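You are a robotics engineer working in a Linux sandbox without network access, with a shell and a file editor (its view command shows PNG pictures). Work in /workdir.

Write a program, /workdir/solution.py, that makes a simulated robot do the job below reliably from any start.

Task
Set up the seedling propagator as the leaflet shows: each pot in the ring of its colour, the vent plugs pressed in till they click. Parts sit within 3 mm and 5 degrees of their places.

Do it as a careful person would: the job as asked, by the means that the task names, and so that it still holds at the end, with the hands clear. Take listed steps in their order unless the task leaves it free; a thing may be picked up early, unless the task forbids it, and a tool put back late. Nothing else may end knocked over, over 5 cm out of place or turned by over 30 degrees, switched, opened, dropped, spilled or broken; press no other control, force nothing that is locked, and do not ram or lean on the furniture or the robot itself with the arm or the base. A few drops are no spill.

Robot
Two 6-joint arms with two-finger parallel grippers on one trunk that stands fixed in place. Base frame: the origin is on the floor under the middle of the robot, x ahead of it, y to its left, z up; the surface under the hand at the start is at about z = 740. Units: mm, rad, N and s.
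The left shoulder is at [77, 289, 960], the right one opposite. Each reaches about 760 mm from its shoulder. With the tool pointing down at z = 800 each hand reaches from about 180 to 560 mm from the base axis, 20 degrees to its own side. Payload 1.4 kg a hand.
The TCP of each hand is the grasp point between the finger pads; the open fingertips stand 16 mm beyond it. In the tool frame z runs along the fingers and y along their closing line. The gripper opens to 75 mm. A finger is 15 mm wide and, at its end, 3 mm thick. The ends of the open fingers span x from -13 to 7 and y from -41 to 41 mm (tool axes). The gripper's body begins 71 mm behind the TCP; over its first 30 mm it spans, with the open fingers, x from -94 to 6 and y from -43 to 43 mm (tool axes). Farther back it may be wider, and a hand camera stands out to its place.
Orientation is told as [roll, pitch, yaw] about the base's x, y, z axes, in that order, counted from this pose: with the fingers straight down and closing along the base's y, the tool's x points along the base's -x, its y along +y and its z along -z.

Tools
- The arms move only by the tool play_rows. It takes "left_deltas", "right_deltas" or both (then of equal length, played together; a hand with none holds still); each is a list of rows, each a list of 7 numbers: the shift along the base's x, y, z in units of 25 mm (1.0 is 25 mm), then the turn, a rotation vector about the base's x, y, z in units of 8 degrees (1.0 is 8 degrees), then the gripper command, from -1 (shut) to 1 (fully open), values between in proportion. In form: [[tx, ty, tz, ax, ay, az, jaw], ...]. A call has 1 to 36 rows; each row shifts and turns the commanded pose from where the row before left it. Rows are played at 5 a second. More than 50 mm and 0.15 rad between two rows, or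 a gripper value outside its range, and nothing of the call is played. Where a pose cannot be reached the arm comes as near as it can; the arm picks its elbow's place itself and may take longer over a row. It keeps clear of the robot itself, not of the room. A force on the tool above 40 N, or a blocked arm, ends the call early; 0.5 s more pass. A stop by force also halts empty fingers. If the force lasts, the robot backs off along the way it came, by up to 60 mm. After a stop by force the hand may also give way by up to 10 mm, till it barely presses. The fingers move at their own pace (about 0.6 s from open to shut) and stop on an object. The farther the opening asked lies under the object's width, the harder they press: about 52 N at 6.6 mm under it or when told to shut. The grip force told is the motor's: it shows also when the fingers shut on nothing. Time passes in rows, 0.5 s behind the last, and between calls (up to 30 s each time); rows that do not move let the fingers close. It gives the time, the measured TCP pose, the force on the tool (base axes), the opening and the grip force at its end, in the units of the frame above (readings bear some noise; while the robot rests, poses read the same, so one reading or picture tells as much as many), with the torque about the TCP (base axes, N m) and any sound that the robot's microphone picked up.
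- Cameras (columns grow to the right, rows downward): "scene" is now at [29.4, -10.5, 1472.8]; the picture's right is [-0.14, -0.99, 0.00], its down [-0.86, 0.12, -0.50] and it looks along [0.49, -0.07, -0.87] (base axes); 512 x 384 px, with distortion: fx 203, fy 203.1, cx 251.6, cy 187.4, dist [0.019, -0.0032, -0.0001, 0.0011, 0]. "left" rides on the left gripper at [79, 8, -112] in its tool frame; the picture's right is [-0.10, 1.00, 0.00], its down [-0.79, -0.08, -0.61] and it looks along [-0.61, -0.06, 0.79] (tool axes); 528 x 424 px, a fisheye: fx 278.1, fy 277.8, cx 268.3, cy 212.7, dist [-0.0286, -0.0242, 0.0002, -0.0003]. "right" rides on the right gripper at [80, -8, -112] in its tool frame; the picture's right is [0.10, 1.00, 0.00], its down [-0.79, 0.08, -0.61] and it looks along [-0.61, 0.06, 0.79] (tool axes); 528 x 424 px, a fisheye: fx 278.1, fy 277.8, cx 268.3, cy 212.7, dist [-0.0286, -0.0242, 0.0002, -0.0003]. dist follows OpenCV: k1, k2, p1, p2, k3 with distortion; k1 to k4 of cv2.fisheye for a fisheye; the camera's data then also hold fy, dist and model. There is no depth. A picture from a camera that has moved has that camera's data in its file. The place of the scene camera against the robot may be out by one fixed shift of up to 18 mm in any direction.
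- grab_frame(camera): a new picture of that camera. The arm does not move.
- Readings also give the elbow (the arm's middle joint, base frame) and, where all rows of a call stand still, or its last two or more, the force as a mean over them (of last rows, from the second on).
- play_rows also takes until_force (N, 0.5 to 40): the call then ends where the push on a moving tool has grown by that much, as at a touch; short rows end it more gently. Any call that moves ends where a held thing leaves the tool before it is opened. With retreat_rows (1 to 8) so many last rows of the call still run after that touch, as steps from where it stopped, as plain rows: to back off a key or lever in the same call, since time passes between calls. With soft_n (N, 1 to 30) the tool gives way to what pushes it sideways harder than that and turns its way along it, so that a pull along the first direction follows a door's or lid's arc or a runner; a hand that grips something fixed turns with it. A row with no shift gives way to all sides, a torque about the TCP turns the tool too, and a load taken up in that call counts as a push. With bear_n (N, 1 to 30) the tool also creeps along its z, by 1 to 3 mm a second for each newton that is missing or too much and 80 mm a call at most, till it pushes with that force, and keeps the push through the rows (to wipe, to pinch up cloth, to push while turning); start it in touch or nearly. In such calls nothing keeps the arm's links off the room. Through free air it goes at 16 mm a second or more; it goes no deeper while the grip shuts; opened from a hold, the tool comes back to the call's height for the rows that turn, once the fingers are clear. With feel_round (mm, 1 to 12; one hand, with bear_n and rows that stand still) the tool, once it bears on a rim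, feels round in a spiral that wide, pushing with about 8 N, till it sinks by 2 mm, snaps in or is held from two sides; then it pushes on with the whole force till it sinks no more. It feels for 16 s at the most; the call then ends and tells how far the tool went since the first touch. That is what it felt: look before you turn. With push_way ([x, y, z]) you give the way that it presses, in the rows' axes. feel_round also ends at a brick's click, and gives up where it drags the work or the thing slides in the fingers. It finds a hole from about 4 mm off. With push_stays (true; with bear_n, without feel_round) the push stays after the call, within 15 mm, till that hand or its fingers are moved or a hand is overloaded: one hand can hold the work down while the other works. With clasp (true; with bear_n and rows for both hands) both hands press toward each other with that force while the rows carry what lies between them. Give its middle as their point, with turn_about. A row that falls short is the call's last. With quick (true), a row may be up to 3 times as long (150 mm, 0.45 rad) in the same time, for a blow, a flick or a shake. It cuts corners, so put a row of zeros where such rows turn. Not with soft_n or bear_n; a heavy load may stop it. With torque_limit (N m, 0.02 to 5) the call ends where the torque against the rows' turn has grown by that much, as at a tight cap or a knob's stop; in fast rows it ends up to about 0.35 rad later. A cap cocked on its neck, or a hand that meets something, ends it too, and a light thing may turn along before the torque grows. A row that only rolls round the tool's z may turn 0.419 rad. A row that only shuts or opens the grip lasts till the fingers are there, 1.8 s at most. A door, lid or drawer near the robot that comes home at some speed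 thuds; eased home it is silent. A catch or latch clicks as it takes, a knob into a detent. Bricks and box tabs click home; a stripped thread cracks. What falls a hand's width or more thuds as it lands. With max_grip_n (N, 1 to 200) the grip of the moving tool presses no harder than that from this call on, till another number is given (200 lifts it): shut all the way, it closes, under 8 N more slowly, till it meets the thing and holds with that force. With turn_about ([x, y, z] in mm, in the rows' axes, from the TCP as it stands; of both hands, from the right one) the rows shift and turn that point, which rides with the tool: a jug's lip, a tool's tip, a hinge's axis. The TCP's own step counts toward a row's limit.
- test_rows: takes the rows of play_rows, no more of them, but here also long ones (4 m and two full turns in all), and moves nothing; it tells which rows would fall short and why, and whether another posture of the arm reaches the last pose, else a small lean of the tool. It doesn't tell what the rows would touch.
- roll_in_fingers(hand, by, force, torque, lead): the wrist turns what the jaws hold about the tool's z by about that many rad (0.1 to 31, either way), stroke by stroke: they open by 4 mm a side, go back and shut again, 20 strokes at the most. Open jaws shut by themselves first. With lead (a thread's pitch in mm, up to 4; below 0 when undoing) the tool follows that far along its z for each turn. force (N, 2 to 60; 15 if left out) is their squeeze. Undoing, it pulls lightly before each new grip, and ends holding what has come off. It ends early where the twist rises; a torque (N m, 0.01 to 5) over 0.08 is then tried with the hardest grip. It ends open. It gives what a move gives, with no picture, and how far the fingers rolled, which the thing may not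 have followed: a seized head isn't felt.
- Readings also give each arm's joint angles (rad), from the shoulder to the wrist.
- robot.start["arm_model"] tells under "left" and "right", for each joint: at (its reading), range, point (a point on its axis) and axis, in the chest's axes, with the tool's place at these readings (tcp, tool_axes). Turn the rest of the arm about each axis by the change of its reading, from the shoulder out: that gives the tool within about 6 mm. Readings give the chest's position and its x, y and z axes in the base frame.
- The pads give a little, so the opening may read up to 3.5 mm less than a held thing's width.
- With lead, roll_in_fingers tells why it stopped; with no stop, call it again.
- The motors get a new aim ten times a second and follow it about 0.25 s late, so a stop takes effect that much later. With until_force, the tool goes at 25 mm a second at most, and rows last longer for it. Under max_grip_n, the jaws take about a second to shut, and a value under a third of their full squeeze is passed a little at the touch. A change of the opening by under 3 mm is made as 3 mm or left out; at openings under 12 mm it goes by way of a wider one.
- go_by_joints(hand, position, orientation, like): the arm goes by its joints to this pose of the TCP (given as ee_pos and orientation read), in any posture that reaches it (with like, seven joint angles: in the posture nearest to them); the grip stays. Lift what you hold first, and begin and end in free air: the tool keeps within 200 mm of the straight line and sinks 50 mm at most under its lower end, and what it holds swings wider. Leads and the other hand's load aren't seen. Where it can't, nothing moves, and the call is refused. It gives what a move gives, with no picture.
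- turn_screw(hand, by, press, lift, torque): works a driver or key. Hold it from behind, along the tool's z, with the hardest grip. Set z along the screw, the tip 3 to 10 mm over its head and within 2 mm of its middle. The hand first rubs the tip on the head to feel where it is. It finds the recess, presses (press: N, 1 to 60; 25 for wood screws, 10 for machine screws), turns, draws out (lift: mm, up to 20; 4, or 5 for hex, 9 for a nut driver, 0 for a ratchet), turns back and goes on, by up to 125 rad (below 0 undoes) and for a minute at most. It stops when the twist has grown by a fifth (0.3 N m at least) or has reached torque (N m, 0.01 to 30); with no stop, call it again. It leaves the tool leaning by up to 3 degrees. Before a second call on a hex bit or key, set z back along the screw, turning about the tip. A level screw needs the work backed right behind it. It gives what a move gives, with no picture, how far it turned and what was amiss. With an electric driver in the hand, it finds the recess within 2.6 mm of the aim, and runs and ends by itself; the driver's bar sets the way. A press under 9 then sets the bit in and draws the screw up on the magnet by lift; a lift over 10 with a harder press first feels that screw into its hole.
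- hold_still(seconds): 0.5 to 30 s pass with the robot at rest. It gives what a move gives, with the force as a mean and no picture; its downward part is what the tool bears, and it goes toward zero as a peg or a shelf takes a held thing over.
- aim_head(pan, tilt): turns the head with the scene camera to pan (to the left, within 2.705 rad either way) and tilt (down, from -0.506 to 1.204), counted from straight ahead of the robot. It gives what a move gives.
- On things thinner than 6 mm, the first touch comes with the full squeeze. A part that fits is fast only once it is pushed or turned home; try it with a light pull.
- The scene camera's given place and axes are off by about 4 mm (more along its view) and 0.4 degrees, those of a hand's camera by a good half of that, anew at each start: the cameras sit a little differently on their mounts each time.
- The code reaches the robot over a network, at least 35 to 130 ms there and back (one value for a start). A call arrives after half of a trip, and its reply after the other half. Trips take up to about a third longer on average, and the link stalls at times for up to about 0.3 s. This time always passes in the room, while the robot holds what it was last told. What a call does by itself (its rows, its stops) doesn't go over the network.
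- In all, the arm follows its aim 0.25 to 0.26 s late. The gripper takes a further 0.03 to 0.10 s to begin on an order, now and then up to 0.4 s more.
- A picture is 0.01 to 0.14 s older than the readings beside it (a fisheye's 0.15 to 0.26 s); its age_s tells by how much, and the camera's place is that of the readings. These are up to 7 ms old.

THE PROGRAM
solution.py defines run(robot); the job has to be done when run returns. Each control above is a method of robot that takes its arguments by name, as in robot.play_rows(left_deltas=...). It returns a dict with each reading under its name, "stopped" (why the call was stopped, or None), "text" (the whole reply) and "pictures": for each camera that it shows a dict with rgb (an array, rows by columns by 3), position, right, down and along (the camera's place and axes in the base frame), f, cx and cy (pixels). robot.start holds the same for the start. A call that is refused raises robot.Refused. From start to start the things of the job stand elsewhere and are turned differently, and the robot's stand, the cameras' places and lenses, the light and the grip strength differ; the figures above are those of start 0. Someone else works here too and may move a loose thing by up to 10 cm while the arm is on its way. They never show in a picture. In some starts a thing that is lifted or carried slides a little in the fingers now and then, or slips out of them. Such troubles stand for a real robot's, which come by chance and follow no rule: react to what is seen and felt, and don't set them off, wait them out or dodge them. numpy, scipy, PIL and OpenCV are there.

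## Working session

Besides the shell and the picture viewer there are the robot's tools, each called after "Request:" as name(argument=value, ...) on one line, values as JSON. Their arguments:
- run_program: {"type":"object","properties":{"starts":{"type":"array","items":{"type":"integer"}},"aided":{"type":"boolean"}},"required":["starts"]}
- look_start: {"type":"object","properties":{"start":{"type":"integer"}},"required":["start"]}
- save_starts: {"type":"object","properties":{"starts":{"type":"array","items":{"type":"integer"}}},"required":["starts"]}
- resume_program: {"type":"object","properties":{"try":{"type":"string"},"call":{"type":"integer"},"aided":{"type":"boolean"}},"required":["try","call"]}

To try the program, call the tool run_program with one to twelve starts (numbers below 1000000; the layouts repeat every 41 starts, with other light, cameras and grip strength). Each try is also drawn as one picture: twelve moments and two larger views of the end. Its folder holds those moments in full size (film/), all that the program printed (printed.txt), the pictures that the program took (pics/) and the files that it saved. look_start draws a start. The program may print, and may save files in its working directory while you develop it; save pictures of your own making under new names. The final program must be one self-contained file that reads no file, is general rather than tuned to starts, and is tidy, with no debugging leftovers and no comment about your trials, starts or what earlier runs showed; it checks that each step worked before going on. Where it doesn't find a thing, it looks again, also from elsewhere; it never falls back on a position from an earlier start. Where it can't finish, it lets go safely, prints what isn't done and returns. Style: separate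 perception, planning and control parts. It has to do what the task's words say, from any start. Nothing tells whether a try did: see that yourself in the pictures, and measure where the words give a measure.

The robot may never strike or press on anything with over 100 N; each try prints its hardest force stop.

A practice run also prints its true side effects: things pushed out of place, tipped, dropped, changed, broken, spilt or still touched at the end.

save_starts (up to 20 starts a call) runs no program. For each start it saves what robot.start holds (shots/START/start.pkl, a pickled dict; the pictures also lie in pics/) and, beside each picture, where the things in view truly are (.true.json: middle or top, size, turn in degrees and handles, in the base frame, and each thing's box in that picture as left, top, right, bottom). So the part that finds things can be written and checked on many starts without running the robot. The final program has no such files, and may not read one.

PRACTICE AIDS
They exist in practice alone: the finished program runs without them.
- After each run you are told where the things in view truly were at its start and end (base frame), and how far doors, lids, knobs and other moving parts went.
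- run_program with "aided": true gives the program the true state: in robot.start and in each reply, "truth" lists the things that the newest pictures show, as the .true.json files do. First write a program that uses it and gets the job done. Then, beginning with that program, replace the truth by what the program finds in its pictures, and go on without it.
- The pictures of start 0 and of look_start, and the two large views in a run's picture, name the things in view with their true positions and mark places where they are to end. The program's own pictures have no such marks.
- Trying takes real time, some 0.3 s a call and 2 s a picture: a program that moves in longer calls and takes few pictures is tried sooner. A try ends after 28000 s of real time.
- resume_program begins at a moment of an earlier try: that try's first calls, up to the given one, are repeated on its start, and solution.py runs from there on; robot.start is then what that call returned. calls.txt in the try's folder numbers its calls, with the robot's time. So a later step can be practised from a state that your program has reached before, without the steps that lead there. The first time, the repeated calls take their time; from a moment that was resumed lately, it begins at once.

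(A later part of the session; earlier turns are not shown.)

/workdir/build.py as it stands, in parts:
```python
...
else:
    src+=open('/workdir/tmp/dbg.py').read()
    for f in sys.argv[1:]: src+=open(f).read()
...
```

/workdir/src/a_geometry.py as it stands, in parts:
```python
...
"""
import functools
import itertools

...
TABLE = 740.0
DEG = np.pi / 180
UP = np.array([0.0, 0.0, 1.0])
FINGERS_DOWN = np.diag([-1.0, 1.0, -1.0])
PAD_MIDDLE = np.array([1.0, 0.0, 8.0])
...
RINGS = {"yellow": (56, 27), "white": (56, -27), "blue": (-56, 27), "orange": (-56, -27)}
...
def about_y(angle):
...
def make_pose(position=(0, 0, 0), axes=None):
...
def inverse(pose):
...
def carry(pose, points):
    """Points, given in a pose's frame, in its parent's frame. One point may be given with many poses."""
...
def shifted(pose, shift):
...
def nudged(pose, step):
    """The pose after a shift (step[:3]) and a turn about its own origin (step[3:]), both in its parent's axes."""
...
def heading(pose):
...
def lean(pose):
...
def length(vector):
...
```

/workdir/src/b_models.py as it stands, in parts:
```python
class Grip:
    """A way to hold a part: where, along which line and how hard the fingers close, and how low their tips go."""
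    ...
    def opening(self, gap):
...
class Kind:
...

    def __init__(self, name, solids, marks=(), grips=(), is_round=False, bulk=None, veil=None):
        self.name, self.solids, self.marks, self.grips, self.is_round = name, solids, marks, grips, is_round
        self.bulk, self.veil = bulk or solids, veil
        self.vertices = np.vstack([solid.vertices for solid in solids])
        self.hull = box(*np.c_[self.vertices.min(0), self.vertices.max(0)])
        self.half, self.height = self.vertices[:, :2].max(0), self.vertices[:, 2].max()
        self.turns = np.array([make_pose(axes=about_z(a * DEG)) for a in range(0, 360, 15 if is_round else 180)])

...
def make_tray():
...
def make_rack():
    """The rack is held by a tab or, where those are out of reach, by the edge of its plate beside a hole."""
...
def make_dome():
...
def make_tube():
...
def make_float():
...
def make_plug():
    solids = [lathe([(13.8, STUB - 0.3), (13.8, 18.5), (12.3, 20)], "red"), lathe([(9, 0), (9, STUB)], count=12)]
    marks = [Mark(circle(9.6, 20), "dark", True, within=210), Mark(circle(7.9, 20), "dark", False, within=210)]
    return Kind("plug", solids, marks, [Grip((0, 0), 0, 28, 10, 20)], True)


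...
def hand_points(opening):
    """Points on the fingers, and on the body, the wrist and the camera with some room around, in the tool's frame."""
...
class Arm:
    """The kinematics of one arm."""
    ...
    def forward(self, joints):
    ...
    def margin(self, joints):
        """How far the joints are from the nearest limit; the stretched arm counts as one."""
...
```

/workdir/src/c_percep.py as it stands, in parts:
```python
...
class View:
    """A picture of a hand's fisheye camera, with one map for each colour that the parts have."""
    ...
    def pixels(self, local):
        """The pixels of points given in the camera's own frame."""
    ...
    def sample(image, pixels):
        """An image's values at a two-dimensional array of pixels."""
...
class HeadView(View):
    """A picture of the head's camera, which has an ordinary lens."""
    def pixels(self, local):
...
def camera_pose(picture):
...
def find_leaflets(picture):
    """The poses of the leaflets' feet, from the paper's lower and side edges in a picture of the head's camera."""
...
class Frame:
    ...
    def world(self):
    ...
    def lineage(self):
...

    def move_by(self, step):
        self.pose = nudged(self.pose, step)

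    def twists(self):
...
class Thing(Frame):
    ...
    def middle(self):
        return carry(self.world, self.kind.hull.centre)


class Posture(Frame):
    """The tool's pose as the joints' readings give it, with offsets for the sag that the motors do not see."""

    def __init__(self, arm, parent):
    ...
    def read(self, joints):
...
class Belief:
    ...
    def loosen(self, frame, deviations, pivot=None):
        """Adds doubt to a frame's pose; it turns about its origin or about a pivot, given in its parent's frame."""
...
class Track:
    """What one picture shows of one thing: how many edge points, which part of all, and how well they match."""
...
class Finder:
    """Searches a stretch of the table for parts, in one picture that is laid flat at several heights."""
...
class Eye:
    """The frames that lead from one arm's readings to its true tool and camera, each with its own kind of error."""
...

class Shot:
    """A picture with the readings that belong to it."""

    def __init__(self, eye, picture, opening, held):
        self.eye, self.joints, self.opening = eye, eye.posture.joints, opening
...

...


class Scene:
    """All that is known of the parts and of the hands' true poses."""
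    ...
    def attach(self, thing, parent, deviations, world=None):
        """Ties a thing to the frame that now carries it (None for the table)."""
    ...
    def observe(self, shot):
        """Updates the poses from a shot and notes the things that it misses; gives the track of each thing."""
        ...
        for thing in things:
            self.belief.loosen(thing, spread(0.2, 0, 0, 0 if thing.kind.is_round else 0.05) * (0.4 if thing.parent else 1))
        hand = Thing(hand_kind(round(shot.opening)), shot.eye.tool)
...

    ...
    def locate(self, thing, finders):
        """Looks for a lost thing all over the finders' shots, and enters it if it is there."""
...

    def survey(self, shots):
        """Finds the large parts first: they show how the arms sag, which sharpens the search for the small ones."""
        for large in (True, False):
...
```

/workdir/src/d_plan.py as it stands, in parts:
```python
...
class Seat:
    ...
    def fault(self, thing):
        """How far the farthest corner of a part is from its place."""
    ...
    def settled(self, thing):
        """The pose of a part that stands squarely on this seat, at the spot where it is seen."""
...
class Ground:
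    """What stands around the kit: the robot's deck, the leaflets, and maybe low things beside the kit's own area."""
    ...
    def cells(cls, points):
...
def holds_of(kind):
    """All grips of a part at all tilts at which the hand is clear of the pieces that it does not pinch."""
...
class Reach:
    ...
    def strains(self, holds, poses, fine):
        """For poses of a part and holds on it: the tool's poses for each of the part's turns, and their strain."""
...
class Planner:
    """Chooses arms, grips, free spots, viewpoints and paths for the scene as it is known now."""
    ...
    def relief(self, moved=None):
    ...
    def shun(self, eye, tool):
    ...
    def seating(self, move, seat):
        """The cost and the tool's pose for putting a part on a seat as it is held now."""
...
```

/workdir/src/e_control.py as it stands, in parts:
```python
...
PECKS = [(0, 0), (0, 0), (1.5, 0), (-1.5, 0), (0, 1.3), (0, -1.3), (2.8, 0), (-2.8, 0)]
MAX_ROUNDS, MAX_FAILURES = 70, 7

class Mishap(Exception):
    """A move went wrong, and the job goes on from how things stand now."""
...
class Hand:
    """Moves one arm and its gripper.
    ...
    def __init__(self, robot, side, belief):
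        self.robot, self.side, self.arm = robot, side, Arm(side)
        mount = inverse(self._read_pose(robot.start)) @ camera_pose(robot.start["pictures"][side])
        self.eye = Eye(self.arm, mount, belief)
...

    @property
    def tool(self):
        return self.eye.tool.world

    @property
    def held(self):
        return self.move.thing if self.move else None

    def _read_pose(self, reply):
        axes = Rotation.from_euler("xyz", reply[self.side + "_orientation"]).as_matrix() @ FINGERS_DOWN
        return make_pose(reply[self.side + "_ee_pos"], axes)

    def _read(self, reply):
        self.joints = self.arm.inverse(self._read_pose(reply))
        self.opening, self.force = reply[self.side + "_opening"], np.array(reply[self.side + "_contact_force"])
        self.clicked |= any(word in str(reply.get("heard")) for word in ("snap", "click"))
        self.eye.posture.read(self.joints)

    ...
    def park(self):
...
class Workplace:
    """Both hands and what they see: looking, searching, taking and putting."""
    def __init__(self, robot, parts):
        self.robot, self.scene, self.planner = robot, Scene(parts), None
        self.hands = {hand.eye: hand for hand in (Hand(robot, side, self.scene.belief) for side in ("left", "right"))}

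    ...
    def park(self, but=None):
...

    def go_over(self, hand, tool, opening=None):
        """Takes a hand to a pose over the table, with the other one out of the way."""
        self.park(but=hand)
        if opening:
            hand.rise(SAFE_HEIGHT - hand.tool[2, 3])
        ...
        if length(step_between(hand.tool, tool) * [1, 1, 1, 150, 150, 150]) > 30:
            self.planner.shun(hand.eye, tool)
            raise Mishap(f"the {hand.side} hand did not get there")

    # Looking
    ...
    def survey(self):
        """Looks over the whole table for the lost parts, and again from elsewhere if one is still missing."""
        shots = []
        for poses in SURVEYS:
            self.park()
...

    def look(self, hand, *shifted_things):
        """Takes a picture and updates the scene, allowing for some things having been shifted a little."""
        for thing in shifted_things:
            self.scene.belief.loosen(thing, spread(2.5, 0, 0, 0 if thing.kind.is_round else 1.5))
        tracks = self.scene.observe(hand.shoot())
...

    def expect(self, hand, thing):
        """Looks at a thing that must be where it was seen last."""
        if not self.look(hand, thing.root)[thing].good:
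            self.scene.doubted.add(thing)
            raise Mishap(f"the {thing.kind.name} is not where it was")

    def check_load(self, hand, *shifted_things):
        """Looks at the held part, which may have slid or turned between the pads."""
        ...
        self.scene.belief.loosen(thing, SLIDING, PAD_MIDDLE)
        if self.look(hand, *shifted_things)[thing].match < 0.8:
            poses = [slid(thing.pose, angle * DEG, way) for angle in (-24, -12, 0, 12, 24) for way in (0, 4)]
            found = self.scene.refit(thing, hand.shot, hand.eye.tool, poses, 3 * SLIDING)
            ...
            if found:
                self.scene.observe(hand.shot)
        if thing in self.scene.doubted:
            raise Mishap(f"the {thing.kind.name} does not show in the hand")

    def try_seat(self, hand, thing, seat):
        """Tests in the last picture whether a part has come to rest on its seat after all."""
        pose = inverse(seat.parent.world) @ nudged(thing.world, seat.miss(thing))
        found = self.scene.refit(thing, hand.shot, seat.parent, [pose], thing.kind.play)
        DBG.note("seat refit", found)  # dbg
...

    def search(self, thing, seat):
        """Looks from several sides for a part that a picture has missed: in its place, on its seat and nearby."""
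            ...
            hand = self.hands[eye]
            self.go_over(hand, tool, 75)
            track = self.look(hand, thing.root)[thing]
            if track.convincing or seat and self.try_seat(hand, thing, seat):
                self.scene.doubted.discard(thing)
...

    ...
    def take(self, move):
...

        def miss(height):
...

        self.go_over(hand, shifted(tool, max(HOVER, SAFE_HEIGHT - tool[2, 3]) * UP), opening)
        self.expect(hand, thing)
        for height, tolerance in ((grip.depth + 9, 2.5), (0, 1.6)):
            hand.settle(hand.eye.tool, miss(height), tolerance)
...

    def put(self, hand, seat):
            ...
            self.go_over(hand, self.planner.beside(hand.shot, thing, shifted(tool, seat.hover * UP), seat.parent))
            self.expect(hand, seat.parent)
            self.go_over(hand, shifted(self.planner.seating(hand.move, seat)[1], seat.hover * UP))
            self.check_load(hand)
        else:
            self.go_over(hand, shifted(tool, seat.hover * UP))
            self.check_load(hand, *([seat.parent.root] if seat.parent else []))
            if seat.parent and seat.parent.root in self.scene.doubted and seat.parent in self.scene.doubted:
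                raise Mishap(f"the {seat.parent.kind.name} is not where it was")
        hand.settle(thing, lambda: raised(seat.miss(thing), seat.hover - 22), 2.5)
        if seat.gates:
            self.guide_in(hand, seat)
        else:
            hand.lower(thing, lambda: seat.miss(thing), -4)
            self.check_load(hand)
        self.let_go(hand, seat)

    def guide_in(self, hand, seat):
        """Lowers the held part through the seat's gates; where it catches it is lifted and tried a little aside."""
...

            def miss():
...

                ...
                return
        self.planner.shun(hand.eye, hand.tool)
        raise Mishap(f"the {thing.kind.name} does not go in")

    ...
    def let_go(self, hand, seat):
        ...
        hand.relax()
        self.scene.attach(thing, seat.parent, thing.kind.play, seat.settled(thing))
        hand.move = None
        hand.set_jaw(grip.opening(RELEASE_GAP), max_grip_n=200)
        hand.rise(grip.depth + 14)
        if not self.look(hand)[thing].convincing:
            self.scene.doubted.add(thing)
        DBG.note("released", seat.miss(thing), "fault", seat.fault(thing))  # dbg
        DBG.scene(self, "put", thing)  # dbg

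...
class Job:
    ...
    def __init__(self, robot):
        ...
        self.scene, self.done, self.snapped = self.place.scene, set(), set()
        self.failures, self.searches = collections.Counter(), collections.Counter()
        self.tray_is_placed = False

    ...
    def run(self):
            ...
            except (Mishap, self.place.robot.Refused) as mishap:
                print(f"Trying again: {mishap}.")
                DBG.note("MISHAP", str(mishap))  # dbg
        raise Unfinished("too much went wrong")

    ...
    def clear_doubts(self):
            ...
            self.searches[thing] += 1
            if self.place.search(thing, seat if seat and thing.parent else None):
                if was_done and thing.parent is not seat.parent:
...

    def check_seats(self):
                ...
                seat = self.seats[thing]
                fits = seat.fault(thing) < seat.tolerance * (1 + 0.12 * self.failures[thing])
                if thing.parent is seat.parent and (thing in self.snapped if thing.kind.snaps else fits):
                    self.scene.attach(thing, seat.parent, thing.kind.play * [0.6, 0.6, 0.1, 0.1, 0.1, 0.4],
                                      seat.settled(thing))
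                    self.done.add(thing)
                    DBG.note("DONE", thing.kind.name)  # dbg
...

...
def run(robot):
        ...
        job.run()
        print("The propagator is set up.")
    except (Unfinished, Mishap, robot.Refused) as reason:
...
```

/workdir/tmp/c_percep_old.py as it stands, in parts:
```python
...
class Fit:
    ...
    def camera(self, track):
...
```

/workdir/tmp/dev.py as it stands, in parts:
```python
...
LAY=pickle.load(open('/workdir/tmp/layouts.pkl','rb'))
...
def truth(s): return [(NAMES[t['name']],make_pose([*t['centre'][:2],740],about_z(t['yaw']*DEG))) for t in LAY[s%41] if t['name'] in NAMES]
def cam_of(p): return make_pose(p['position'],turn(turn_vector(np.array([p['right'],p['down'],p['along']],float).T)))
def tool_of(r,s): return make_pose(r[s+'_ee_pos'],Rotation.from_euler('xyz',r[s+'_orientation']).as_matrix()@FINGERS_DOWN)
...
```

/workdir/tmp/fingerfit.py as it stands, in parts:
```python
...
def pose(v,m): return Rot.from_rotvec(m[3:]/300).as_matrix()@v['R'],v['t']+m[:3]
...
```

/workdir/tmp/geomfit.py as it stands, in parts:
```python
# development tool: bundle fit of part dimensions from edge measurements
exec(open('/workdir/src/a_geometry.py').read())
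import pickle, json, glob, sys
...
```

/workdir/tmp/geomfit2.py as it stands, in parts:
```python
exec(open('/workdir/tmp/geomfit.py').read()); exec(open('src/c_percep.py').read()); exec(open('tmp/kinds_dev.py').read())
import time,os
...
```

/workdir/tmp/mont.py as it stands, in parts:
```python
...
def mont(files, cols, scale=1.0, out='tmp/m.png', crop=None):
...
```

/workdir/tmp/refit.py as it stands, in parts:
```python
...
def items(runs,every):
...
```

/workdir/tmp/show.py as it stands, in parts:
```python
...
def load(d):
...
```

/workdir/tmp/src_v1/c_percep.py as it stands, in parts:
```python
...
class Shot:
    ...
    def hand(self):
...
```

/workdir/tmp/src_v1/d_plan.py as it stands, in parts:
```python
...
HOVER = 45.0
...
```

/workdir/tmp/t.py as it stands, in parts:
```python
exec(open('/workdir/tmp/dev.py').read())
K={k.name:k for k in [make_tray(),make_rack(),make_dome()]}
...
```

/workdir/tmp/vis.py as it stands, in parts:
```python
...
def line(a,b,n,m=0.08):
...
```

```bash
cd /workdir && python - <<'EOF'
def edit(p,*pairs):
    s=open(p).read()
    for a,b in pairs:
        assert s.count(a)==1,(p,a,s.count(a))
        s=s.replace(a,b)
    open(p,'w').write(s)
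open('tmp/ed.py','w').write('''def edit(p,*pairs):
    p='/workdir/src/'+p if '/' not in p else p
    s=open(p).read()
    for a,b in pairs:
        assert s.count(a)==1,(p,a,s.count(a))
        s=s.replace(a,b)
    open(p,'w').write(s)
''')
edit('src/a_geometry.py',('import functools\n','import collections\nimport contextlib\nimport functools\n'))
edit('src/b_models.py',('''is_round=False, bulk=None, veil=None):
''','''is_round=False, bulk=None, veil=None, snaps=False):
'''),('self.bulk, self.veil = bulk or solids, veil','self.bulk, self.veil, self.snaps = bulk or solids, veil, snaps'),
('[Grip((0, 0), 0, 28, 10, 20)], True)','[Grip((0, 0), 0, 28, 10, 20)], True, snaps=True)'))
edit('src/c_percep.py',('''    def move_by(self, step):
        self.pose = nudged(self.pose, step)
''','''    @property
    def root(self):
        return self.lineage()[-1]

    def move_by(self, step):
        self.pose = nudged(self.pose, step)
'''),
('''        return carry(self.world, self.kind.hull.centre)
''','''        return carry(self.world, self.kind.hull.centre)

    def spread(self, level, upright=0.0, tilt=0.0, yaw=0.0):
        """Standard deviations for this thing's pose. How a round thing is turned does not matter."""
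        return spread(level, upright, tilt, 0 if self.kind.is_round and lean(self.world) < 1 else yaw)
'''),
('''    @property
    def absent(self):
''','''    @property
    def convincing(self):
        return self.match >= 0.6 and self.in_view > 0.5

    @property
    def absent(self):
'''),
('''class Shot:
''','''def slid(pose, angle, way):
    """The pose, in the tool's frame, of a held part that has turned between the pads and slid some way down."""
    return make_pose(PAD_MIDDLE, about_y(angle)) @ make_pose(-PAD_MIDDLE) @ pose @ make_pose(-way * UP)


class Shot:
'''),
('''self.belief.loosen(thing, spread(0.2, 0, 0, 0 if thing.kind.is_round else 0.05) * (0.4 if thing.parent else 1))''',
 '''self.belief.loosen(thing, thing.spread(0.2, yaw=0.05) * (0.4 if thing.parent else 1))'''),
('''    def survey(self, shots):
''','''    def relocate(self, thing, shots):
        """Looks for a thing around its last place; tells whether it was found."""
        area = np.clip(thing.world[:2, 3] + [[-170], [170]], *self.WHOLE_TABLE)
        self.lost.add(thing)
        found = self.locate(thing, [Finder(shot, area) for shot in shots])
        self.lost.discard(thing)
        if found:
            self.observe(shots[-1])
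        return found

    def survey(self, shots):
'''))
edit('src/e_control.py',
('''        self.clicked |= any(word in str(reply.get("heard")) for word in ("snap", "click"))
''','''        if self.held and self.held.kind.snaps and any(word in str(reply.get("heard")) for word in ("snap", "click")):
            self.clicked = True
'''),
('self.robot, self.scene, self.planner = robot, Scene(parts), None','self.robot, self.scene, self.planner, self.aim = robot, Scene(parts), None, None'),
('''    def go_over(self, hand, tool, opening=None):
        """Takes a hand to a pose over the table, with the other one out of the way."""
        self.park(but=hand)
''','''    def go_over(self, hand, tool, height=0.0, opening=None):
        """Takes a hand to some height over a pose, with the other one out of the way. An empty hand keeps high."""
        self.aim, tool = (hand.eye, tool), shifted(tool, height * UP)
        self.park(but=hand)
'''),
('''            self.planner.shun(hand.eye, tool)
            raise Mishap(f"the {hand.side} hand did not get there")
''','''            raise Mishap(f"the {hand.side} hand did not get there")
'''),
('spread(2.5, 0, 0, 0 if thing.kind.is_round else 1.5))','thing.spread(2.5, yaw=1.5))'),
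('''    def expect(self, hand, thing):
        """Looks at a thing that must be where it was seen last."""
        if not self.look(hand, thing.root)[thing].good:
''','''    def expect(self, thing, tracks):
        """Makes sure that a picture shows a thing where it was seen last."""
        if not tracks[thing].good:
'''),
('''        if self.look(hand, *shifted_things)[thing].match < 0.8:
''','''        tracks = self.look(hand, *shifted_things)
        if tracks[thing].match < 0.8:
'''),
('''                self.scene.observe(hand.shot)
        if thing in self.scene.doubted:
            raise Mishap(f"the {thing.kind.name} does not show in the hand")
''','''                tracks = self.scene.observe(hand.shot)
        return tracks
'''),
('[pose], thing.kind.play)','[pose], thing.spread(1, 1, 1, 1))'),
('''        shots = []
        for eye, tool in self.planner.outlooks''','''        shots, near_seat = [], seat and length(seat.miss(thing)[:2]) < 40
        for eye, tool in self.planner.outlooks'''),
('self.go_over(hand, tool, 75)','self.go_over(hand, tool, opening=75)'),
('if track.convincing or seat and self.try_seat','if track.convincing or near_seat and self.try_seat'),
('''        self.go_over(hand, shifted(tool, max(HOVER, SAFE_HEIGHT - tool[2, 3]) * UP), opening)
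        self.expect(hand, thing)
''','''        self.go_over(hand, tool, max(HOVER, SAFE_HEIGHT - tool[2, 3]), opening)
        self.expect(thing, self.look(hand, thing.root))
'''),
('''            self.planner.shun(hand.eye, tool)
            self.scene.doubted.add(thing)
''','''            self.scene.doubted.add(thing)
'''),
('''            self.expect(hand, seat.parent)
            self.go_over(hand, shifted(self.planner.seating(hand.move, seat)[1], seat.hover * UP))
            self.check_load(hand)
        else:
            self.go_over(hand, shifted(tool, seat.hover * UP))
            self.check_load(hand, *([seat.parent.root] if seat.parent else []))
            if seat.parent and seat.parent.root in self.scene.doubted and seat.parent in self.scene.doubted:
                raise Mishap(f"the {seat.parent.kind.name} is not where it was")
''','''            self.expect(seat.parent, self.check_load(hand, seat.parent))
            tool = self.planner.seating(hand.move, seat)[1]
        self.go_over(hand, tool, seat.hover)
        if seat.parent and thing.kind.is_round:
            self.expect(seat.parent, self.check_load(hand, seat.parent.root))
        else:
            self.check_load(hand)
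'''),
('''        if seat.gates:
            self.guide_in(hand, seat)
''','''        if seat.gates:
            if thing in self.scene.doubted:
                raise Mishap(f"the {thing.kind.name} does not show in the hand")
            self.guide_in(hand, seat)
'''),
('''        self.planner.shun(hand.eye, hand.tool)
''',''),
('''        self.scene.attach(thing, seat.parent, thing.kind.play, seat.settled(thing))
''','''        self.scene.attach(thing, seat.parent, thing.spread(1, 1, 1, 1), None if seat.parent else seat.settled(thing))
'''),
('''        if not self.look(hand)[thing].convincing:
            self.scene.doubted.add(thing)
''','''        convincing = self.look(hand)[thing].convincing
        if seat.parent and not (convincing and seat.fault(thing) < seat.tolerance):
            self.try_seat(hand, thing, seat)
        if not convincing:
            self.scene.doubted.add(thing)
'''),
('''                print(f"Trying again: {mishap}.")
''','''                print(f"Trying again: {mishap}.")
                self.place.planner.shun(*self.place.aim)
'''),
('self.place.search(thing, seat if seat and thing.parent else None)','self.place.search(thing, seat)'),
('''                    self.scene.attach(thing, seat.parent, thing.kind.play * [0.6, 0.6, 0.1, 0.1, 0.1, 0.4],
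                                      seat.settled(thing))
''','''                    self.scene.attach(thing, seat.parent, thing.spread(0.6, 0.1, 0.1, 0.4), seat.settled(thing))
'''),
('(1 + 0.12 * self.failures[thing])','(0.9 + 0.1 * self.failures[thing])'),
)
s=open('src/e_control.py').read().replace('self.failures','self.attempts').replace('MAX_FAILURES','MAX_ATTEMPTS').replace('70, 7','70, 8'); open('src/e_control.py','w').write(s)
EOF
cat > tmp/dbg.py <<'EOF'


import pickle, time, traceback
np.set_printoptions(precision=1, suppress=True, linewidth=200)
NAMES = {'green water tray': 'tray', 'grey pot rack': 'rack', 'clear dome': 'dome', 'black gauge tube': 'tube', 'orange float': 'float', 'red vent plug': 'plug', **{c + ' seedling pot': c + ' pot' for c in RINGS}}
class Dbg:
    def __init__(s): s.log = []; s.truth = []; s.t = 0; s.n = 0; s.focus = None; s.out = open('dbg.txt', 'w'); s.moves = 0
    def fmt(s, a):
        if isinstance(a, np.ndarray) and a.shape == (6,): return str(a[:3].round(1)) + str((a[3:] / DEG).round(1))
        return str(round(a, 2) if isinstance(a, float) else a)
    def note(s, *a): print(f'{s.t:6.1f}', *map(s.fmt, a), file=s.out, flush=True)
    def played(s, hand, commands, r):
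        s.t = r['time']; s.moves += 1
        s.log.append(('play', hand.side, np.array(commands), hand.joints, hand.middle.copy(), hand.force, hand.opening, s.t))
        if r['stopped']: s.note('STOPPED', r['stopped'], hand.force, hand.opening)
        extra = [l for l in r['text'].splitlines() if l.strip() and not l.startswith(('time', 'left_', 'right_', 'chest', 'head pan', 'left joints allow', 'right joints allow'))]
        if extra: s.note('TEXT', str(extra)[:300])
    def shot(s, hand, r):
        s.truth = r.get('truth') or []; s.n += 1; s.pic = r['pictures'][hand.side]
        s.log.append(('shot', hand.side, s.n, hand.joints, hand.opening, {k: v for k, v in s.pic.items() if k != 'rgb'}, s.truth, s.t))
    def err(s, th):
        T = [t for t in s.truth if NAMES.get(t['name']) == th.kind.name]
        if not T: return ''
        c = carry(th.world, [0, 0, th.kind.height / 2]); t = min(T, key=lambda t: length(c - t['centre']))
        return f"e{(c - t['centre']).round(1)}" + ('' if th.kind.is_round else f"y{((heading(th.world) / DEG - t['yaw']) + 90) % 180 - 90:.1f}") + f"t{lean(th.world) / DEG:.1f}/{t['tilt']}"
    def tracks(s, job, hand, tracks):
        s.log.append(('fit', hand.side, s.n, hand.eye.camera.world, hand.tool, [(t.kind.name, t.world, k.count, k.match, k.fill, k.seen) for t, k in tracks.items()]))
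        f = [t for t in (s.focus or []) if t in tracks]
        bad = [f'{t.kind.name}:{k.match:.2f}' for t, k in tracks.items() if t not in f and not k.good and k.in_view > 0.7]
        s.note(f'  #{s.n} m{s.moves}', *[f'{t.kind.name} {tracks[t].count}/{tracks[t].match:.2f} {s.err(t)}' for t in f], *(['BAD'] + bad if bad else [])); s.moves = 0
    def scene(s, job, tag, thing=None):
        if thing is None: s.note(tag, *[f'{t.kind.name}{t.world[:2, 3].round()}' for t in job.scene.things])
        s.save()
    def move(s, thing, m):
        s.focus = [thing] + (m.seat.parent.lineage()[:1] if m.seat.parent else [])
        s.note('MOVE', thing.kind.name, m.eye.arm.side, 'w', m.grip.width, 'tilt', round(np.degrees(np.arcsin(-m.hold[2, 0]))), 'cost', float(m.cost), 'from', thing.world[:3, 3].round(), 'to', m.seat.world[:3, 3].round(), 'cpu', round(time.process_time()))
    def save(s): pickle.dump(s.log, open('log.pkl', 'wb'))
DBG = Dbg()
_run = run
def run(robot):
    try: _run(robot)
    except Exception: DBG.note(traceback.format_exc()); print(traceback.format_exc()[-600:])
    DBG.note('END cpu', round(time.process_time()), 'pics', DBG.n); DBG.save()
EOF
cat > tmp/fake.py <<'EOF'
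# control-flow test: kinematic robot with dead bands, perception stubbed out
import os,sys,pickle
exec(open('/workdir/tmp/dev.py').read()); d=f'/tmp/fk{sys.argv[1]}'; os.makedirs(d,exist_ok=True); os.chdir(d); exec(open('/workdir/tmp/dbg.py').read())
class Fake:
    class Refused(Exception): pass
    def __init__(s,n):
        s.start=pickle.load(open(f'/workdir/shots/{n}/start.pkl','rb')); s.n=n; s.t=0; s.calls=0; s.pics=0
        s.cmd={a:tool_of(s.start,a) for a in('left','right')}; s.q={a:Arm(a).inverse(s.cmd[a]) for a in s.cmd}; s.op={a:75 for a in s.cmd}; s.width=0; s.low=1e9
    def reply(s):
        r=dict(time=s.t,stopped=None,text='',heard='snap' if s.click else None,pictures=s.start['pictures'])
        for a in s.cmd:
            T=Arm(a).forward(s.q[a]); r[a+'_ee_pos']=T[:3,3]; r[a+'_orientation']=Rotation.from_matrix(T[:3,:3]@FINGERS_DOWN).as_euler('xyz'); r[a+'_opening']=s.op[a]; r[a+'_contact_force']=[0,0,0]
        return r
    click=False
    def play_rows(s,left_deltas=None,right_deltas=None,**kw):
        s.calls+=1
        for a,rows in(('left',left_deltas),('right',right_deltas)):
            if rows is None: continue
            assert 1<=len(rows)<=36; A=Arm(a)
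            for r in rows:
                r=np.array(r); assert length(r[:3])*25<=50 and length(r[3:6])*8*DEG<=0.15 and -1<=r[6]<=1 and np.isfinite(r).all()
                s.cmd[a]=nudged(s.cmd[a],np.r_[r[:3]*25,r[3:6]*8*DEG]); g=A.inverse(s.cmd[a])
                if A.margin(g)<-0.01: print('LIMIT',g)
                B=Hand.BAND; s.q[a]=np.clip(s.q[a],g-B,g+B); s.t+=0.2
                s.op[a]=(r[6]+1)*37.5 or s.width
        s.t+=0.6; return s.reply()
    def grab_frame(s,camera): s.pics+=1; return s.reply()
    def aim_head(s,**k): return s.reply()
def _obs(self,shot):
    out={}
    for t in self.things: k=out[t]=Track(t); k.count=200; k.match=k.fill=k.seen=0.9
    self.doubted.clear()
    return out
def _survey(self,shots):
    T=truth(R.n)
    for t in self.parts:
        k=next(i for i,(n,_) in enumerate(T) if n==t.kind.name); self.attach(t,None,spread(1),T.pop(k)[1])
def _refit(self,thing,shot,parent,poses,dev): self.attach(thing,parent,dev,parent.world@poses[0]); return True
Scene.observe=_obs; Scene.survey=_survey; Scene.calibrate=lambda s,shot:True; Scene.refit=_refit
_aw=View._against_wood; View._against_wood=lambda s,c:_aw(s,c) if isinstance(s,HeadView) else (np.zeros((2,2,2)),np.zeros((2,2)))
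_take=Workplace.take
def take(self,move): R.width=move.grip.width; return _take(self,move)
Workplace.take=take
_press=Hand.press
def press(self,*a):
    R.click=True; r=_press(self,*a); R.click=False; return r
Hand.press=press
_lower=Hand.lower
Hand.lower=lambda s,f,m,floor:_lower(s,f,m,max(floor,0))
_mv=DBG.move
def mv(t,m): OUT.append(f'{t.kind.name[:2]}:{m.eye.arm.side[0]}{m.grip.width}/{round(np.degrees(np.arcsin(-m.hold[2,0])))}({m.cost:.1f})'+('' if m.seat.parent else '>')); _mv(t,m)
DBG.move=mv
import io
for n in map(int,sys.argv[1:]):
    R=Fake(n); t0=time.time(); OUT=[]; b=io.StringIO()
    with contextlib.redirect_stdout(b): run(R)
    print(n,'sim',round(R.t),'calls',R.calls,'pics',R.pics,'cpu',round(time.time()-t0),*OUT,*[l for l in b.getvalue().splitlines() if not l.startswith(('leaflet','The prop'))],flush=True)
EOF
export OMP_NUM_THREADS=1 OPENBLAS_NUM_THREADS=1; (python tmp/fake.py 24 5 11 > tmp/o1.txt 2>&1 & python tmp/fake.py 26 3 28 > tmp/o2.txt 2>&1; wait); cat tmp/o1.txt tmp/o2.txt
```

```text
24 sim 421 calls 221 pics 107 cpu 8 ra:r7/10(0.2) tu:l22/10(0.2) fl:r12/10(0.0) wh:r42/10(0.0) bl:r42/10(0.0) or:r42/10(0.2) ye:r42/25(0.7) do:l47/15(0.1) pl:r28/10(0.0) pl:l28/10(0.0)
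5 sim 72 calls 28 pics 19 cpu 3 tr:r10/25(27.8)> Stopped: there is no way to bring the rack to its place. Not in place: rack, tube, float, yellow pot, white pot, blue pot, orange pot, dome, plug, plug.
11 sim 425 calls 218 pics 107 cpu 7 ra:r7/15(0.1) tu:l22/5(1.1) fl:r12/10(0.0) wh:r42/10(0.0) or:r42/15(0.1) bl:r42/5(0.5) ye:r42/0(0.7) do:l13/15(0.1) pl:l28/-10(1.3) pl:r28/-10(1.6)
26 sim 36 calls 12 pics 11 cpu 4 Stopped: there is no way to bring the rack to its place. Not in place: rack, tube, float, yellow pot, white pot, blue pot, orange pot, dome, plug, plug.
3 sim 439 calls 220 pics 107 cpu 8 ra:r7/15(0.2) tu:l22/10(0.2) fl:r12/10(0.0) bl:r42/10(0.0) ye:r42/10(0.0) wh:l42/15(0.2) or:l42/25(2.0) do:l47/10(0.0) pl:l28/10(0.0) pl:l28/10(0.0)
28 sim 427 calls 217 pics 107 cpu 10 ra:r7/15(0.3) tu:r22/-45(4.2) fl:r12/-50(3.1) ye:r42/10(0.0) or:r42/5(0.1) wh:r42/15(0.3) bl:r42/-15(2.7) do:r13/30(1.7) pl:r28/10(0.0) pl:r28/10(0.1)
```

```bash
cd /workdir && cat > tmp/t.py <<'EOF'
exec(open('/workdir/tmp/dev.py').read())
K={k.name:k for k in [make_tray(),make_rack(),make_dome(),*map(make_pot,RINGS),make_float(),make_plug(),make_tube()]}
st=pickle.load(open('shots/0/start.pkl','rb'))
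for s,name in ((5,'rack'),(5,'dome'),(26,'rack')):
    T=truth(s); things=[Thing(K[n]) for n,_ in T]; sc=Scene(things)
    eyes=[Eye(Arm(a),inverse(tool_of(st,a))@cam_of(st['pictures'][a]),sc.belief) for a in('left','right')]
    for t,(n,p) in zip(things,T): sc.attach(t,None,spread(1),p)
    lf=find_leaflets(pickle.load(open(f"shots/{s}/start.pkl","rb"))["pictures"]["scene"])
    P=Planner(sc,eyes,lf); t=next(t for t in things if t.kind.name==name); rel=P.relief(t); H=holds_of(t.kind)
    print(s,name,[(n,p[:2,3].round().tolist()) for n,p in T],heading(t.world)/DEG)
    for e in eyes:
        tools,costs=P.reaches[e].strains(H,t.world,False)
        for i,j in zip(*np.nonzero(np.isfinite(costs))):
            pts=hand_points(H.grips[i].opening(18)); w=carry(tools[i,j],pts); c=Ground.cells(w); room=w[:,2]-rel.layers[c[:,0],c[:,1],0]; k=room.argmin()
            if j==0 or H.grips[i].cost==0: print('  ',e.arm.side,H.grips[i].place,H.grips[i].width,round(np.degrees(np.arcsin(-H.tools[i][2,0]))),round(costs[i,j],1),'room',room[k].round(),w[k].round(),pts[k])
EOF
python tmp/t.py
```

```text
leaflet [ 872. -140.] 0.78879637
leaflet [878. 524.] 0.691105
5 rack [('tray', [650.0, -119.0]), ('rack', [711.0, -406.0]), ('dome', [705.0, 143.0]), ('orange pot', [488.0, -72.0]), ('white pot', [483.0, -211.0]), ('blue pot', [441.0, -292.0]), ('yellow pot', [504.0, -390.0]), ('tube', [398.0, -42.0]), ('float', [472.0, 71.0]), ('plug', [546.0, 54.0]), ('plug', [530.0, 125.0])] 153.0
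   right (0, 39) 26 50 2.3 room 28.0 [ 739. -352.  768.] [ 8. 22. 15.]
   right (0, 39) 26 55 2.8 room 17.0 [ 581. -327.  757.] [ 104.68  -28.   -104.32]
   right (0, 39) 26 60 3.5 room 4.0 [ 583. -329.  744.] [ 104.68  -28.   -104.32]
   right (0, -39) 26 40 2.9 room 28.0 [ 703. -421.  768.] [ 8. 22. 15.]
   right (0, -39) 26 45 1.5 room 26.0 [ 522. -385.  809.] [ 104.68  -28.   -139.68]
   right (0, -39) 26 50 2.2 room -15.0 [ 520. -384.  793.] [ 104.68  -28.   -139.68]
   right (0, -39) 26 55 2.8 room -30.0 [ 520. -384.  778.] [ 104.68  -28.   -139.68]
   right (0, -39) 26 60 3.4 room -46.0 [ 520. -384.  762.] [ 104.68  -28.   -139.68]
   right (np.int64(81), -27) 16 60 11.9 room -32.0 [ 600. -508.  730.] [ 112.  -28. -122.]
leaflet [ 872. -140.] 0.78879637
leaflet [878. 524.] 0.691105
5 dome [('tray', [650.0, -119.0]), ('rack', [711.0, -406.0]), ('dome', [705.0, 143.0]), ('orange pot', [488.0, -72.0]), ('white pot', [483.0, -211.0]), ('blue pot', [441.0, -292.0]), ('yellow pot', [504.0, -390.0]), ('tube', [398.0, -42.0]), ('float', [472.0, 71.0]), ('plug', [546.0, 54.0]), ('plug', [530.0, 125.0])] -133.0
   left (0, 0) 13 50 4.5 room 65.0 [574. 227. 827.] [ 104.68  -28.   -104.32]
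   left (0, 0) 13 55 2.8 room 51.0 [575. 226. 813.] [ 104.68  -28.   -104.32]
   left (0, 0) 13 60 3.5 room 38.0 [577. 224. 800.] [ 104.68  -28.   -104.32]
leaflet [806. 476.] 0.72756916
leaflet [ 794. -172.] 0.6157225
26 rack [('tray', [566.0, -204.0]), ('rack', [744.0, -514.0]), ('dome', [656.0, 73.0]), ('orange pot', [509.0, -475.0]), ('white pot', [555.0, -397.0]), ('blue pot', [427.0, -378.0]), ('yellow pot', [699.0, -297.0]), ('tube', [448.0, 129.0]), ('float', [455.0, -62.0]), ('plug', [401.0, -168.0]), ('plug', [402.0, 74.0])] 34.00000000000001
   right (np.int64(-81), 27) 16 45 8.6 room -33.0 [ 566. -396.  775.] [ 112.    0. -122.]
   right (np.int64(-81), 27) 16 50 8.3 room -48.0 [ 566. -395.  760.] [ 112.    0. -122.]
   right (np.int64(-81), 27) 16 55 8.8 room -63.0 [ 567. -396.  745.] [ 112.    0. -122.]
   right (np.int64(-81), 27) 16 60 9.5 room -78.0 [ 568. -398.  730.] [ 112.    0. -122.]
   right (-56, np.int64(49)) 10 60 10.2 room -34.0 [ 562. -611.  728.] [ 104.68  -28.   -104.32]
   right (np.int64(-81), -27) 16 60 10.0 room -12.0 [ 585. -474.  728.] [ 104.68  -28.   -104.32]
```

```bash
cd /workdir && cat > tmp/t.py <<'EOF'
exec(open('/workdir/tmp/dev.py').read())
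K={k.name:k for k in [make_tray(),make_rack(),make_dome(),*map(make_pot,RINGS),make_float(),make_plug(),make_tube()]}
st=pickle.load(open('shots/0/start.pkl','rb'))
ims=[]
for s in (5,26,13,14,15,22):
    T=truth(s); things=[Thing(K[n]) for n,_ in T]; sc=Scene(things)
    eyes=[Eye(Arm(a),inverse(tool_of(st,a))@cam_of(st['pictures'][a]),sc.belief) for a in('left','right')]
    for t,(n,p) in zip(things,T): sc.attach(t,None,spread(1),p)
    p=pickle.load(open(f"shots/{s}/start.pkl","rb"))["pictures"]["scene"]
    cam=camera_pose(p); v=HeadView(p,cam)
    cells=np.moveaxis(np.mgrid[900:100:-3,700:-800:-3,TABLE:TABLE+1],0,-1)[:,:,0]
    im=v.sample(v.rgb,v.pixels(carry(inverse(cam),cells))).astype(np.uint8)[...,::-1].copy()
    for x in range(200,900,100): cv2.line(im,(0,(900-x)//3),(8,(900-x)//3),(0,255,255)); cv2.putText(im,str(x),(8,(900-x)//3+4),0,0.35,(0,255,255))
    for y in range(-600,700,200): cv2.putText(im,str(y),((700-y)//3-10,260),0,0.35,(0,255,255))
    cv2.putText(im,str(s),(460,14),0,0.5,(0,0,255),2)
    ims.append(im)
mont(ims,2,1.3)
others={}
for s in range(30):
    for t in LAY[s]:
        if t['name'] not in NAMES: others.setdefault(t['name'],[]).append((s,*np.round(t['centre']).astype(int).tolist()))
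for k,v in others.items(): print(k,len(v),v[:40] if len(v)<40 else '')
EOF
python tmp/t.py | cut -c1-900
```

```text
orange seal ring 5 [(0, 425, -725, 742), (4, 375, -775, 742), (9, 425, -675, 742), (15, 575, -675, 742), (23, 475, -725, 742)]
sealed seedling dish 30 [(0, 345, 420, 748), (1, 445, 270, 748), (2, 345, 270, 748), (3, 295, 470, 748), (4, 295, 370, 748), (5, 495, 320, 748), (6, 345, 320, 748), (7, 345, 370, 748), (8, 445, 320, 748), (9, 345, 470, 748), (10, 295, 470, 748), (11, 295, 420, 748), (12, 345, 270, 748), (13, 445, 320, 748), (14, 395, 420, 748), (15, 495, 470, 748), (16, 345, 370, 748), (17, 345, 320, 748), (18, 345, 320, 748), (19, 345, 420, 748), (20, 345, 320, 748), (21, 345, 420, 748), (22, 445, 370, 748), (23, 395, 420, 748), (24, 345, 370, 748), (25, 395, 470, 748), (26, 445, 270, 748), (27, 395, 320, 748), (28, 295, 370, 748), (29, 295, 270, 748)]
moss brick 23 [(0, 465, 420, 748), (1, 565, 270, 748), (2, 465, 270, 748), (3, 415, 470, 748), (4, 415, 370, 748), (6, 465, 320, 748), (7, 465, 370, 748), (10, 415, 470, 748), (11, 415, 420, 748), (12, 465, 270, 748), (15, 615, 470, 748), (16, 465, 370, 748), (17, 465, 320, 748), (18, 465, 320, 748), (19, 465, 420, 748), (20, 465, 320, 748), (21, 465, 420, 748), (23, 515, 420, 748), (24, 465, 370, 748), (25, 515, 470, 748), (27, 515, 320, 748), (28, 415, 370, 748), (29, 415, 270, 748)]
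green filter cap 4 [(0, 530, -720, 778), (4, 480, -770, 778), (9, 530, -670, 778), (23, 580, -720, 778)]
yellow filter screen 3 [(0, 425, -805, 769), (9, 425, -755, 769), (23, 475, -805, 769)]
white seedling box right front ear 21 [(1, 417, 363, 741), (2, 317, 363, 741), (5, 467, 413, 741), (6, 317, 413, 741), (7, 317, 463, 741), (8, 417, 413, 741), (12, 317, 363, 741), (13, 417, 413, 741), (14, 367, 513, 741), (15, 467, 563, 741), (16, 317, 463, 741), (17, 317, 413, 741), (18, 317, 413, 741), (19, 317, 513, 741), (20, 317, 413, 741), (22, 417, 463, 741), (24, 317, 463, 741), (25, 367, 563, 741), (26, 417, 363, 741), (27, 367, 413, 741), (29, 267, 363, 741)]
propagator leaflet 4 [(4, 687, 8, 873), (10, 746, 10, 873), (11, 723, -49, 873), (18, 772, -199, 873)]
white seedling box inner wall 7 [(5, 422, 520, 741), (8, 372, 520, 741), (13, 372, 520, 741), (14, 321, 620, 741), (22, 372, 570, 741), (25, 322, 670, 741), (26, 371, 470, 741)]
white seedling box wall top 6 [(5, 445, 520, 741), (8, 395, 520, 741), (13, 395, 520, 741), (14, 345, 620, 741), (22, 395, 570, 741), (26, 395, 470, 741)]
white seedling box front wall 5 [(5, 469, 520, 741), (8, 419, 520, 741), (13, 419, 520, 741), (22, 419, 570, 741), (26, 419, 470, 741)]
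white seedling box right side 12 [(6, 406, 413, 741), (7, 406, 463, 741), (12, 406, 363, 741), (14, 456, 513, 741), (16, 406, 463, 741), (17, 406, 413, 741), (19, 406, 513, 741), (20, 406, 413, 741), (24, 406, 463, 741), (25, 456, 563, 741), (27, 456, 413, 741), (29, 356, 363, 741)]
white seedling box right back ear 9 [(6, 493, 413, 741), (7, 493, 463, 741), (16, 493, 463, 741), (17, 493, 413, 741), (19, 493, 513, 741), (20, 493, 413, 741), (24, 493, 463, 741), (27, 543, 413, 741), (29, 443, 363, 741)]
black tap knob 1 [(9, 600, -670, 762)]
```

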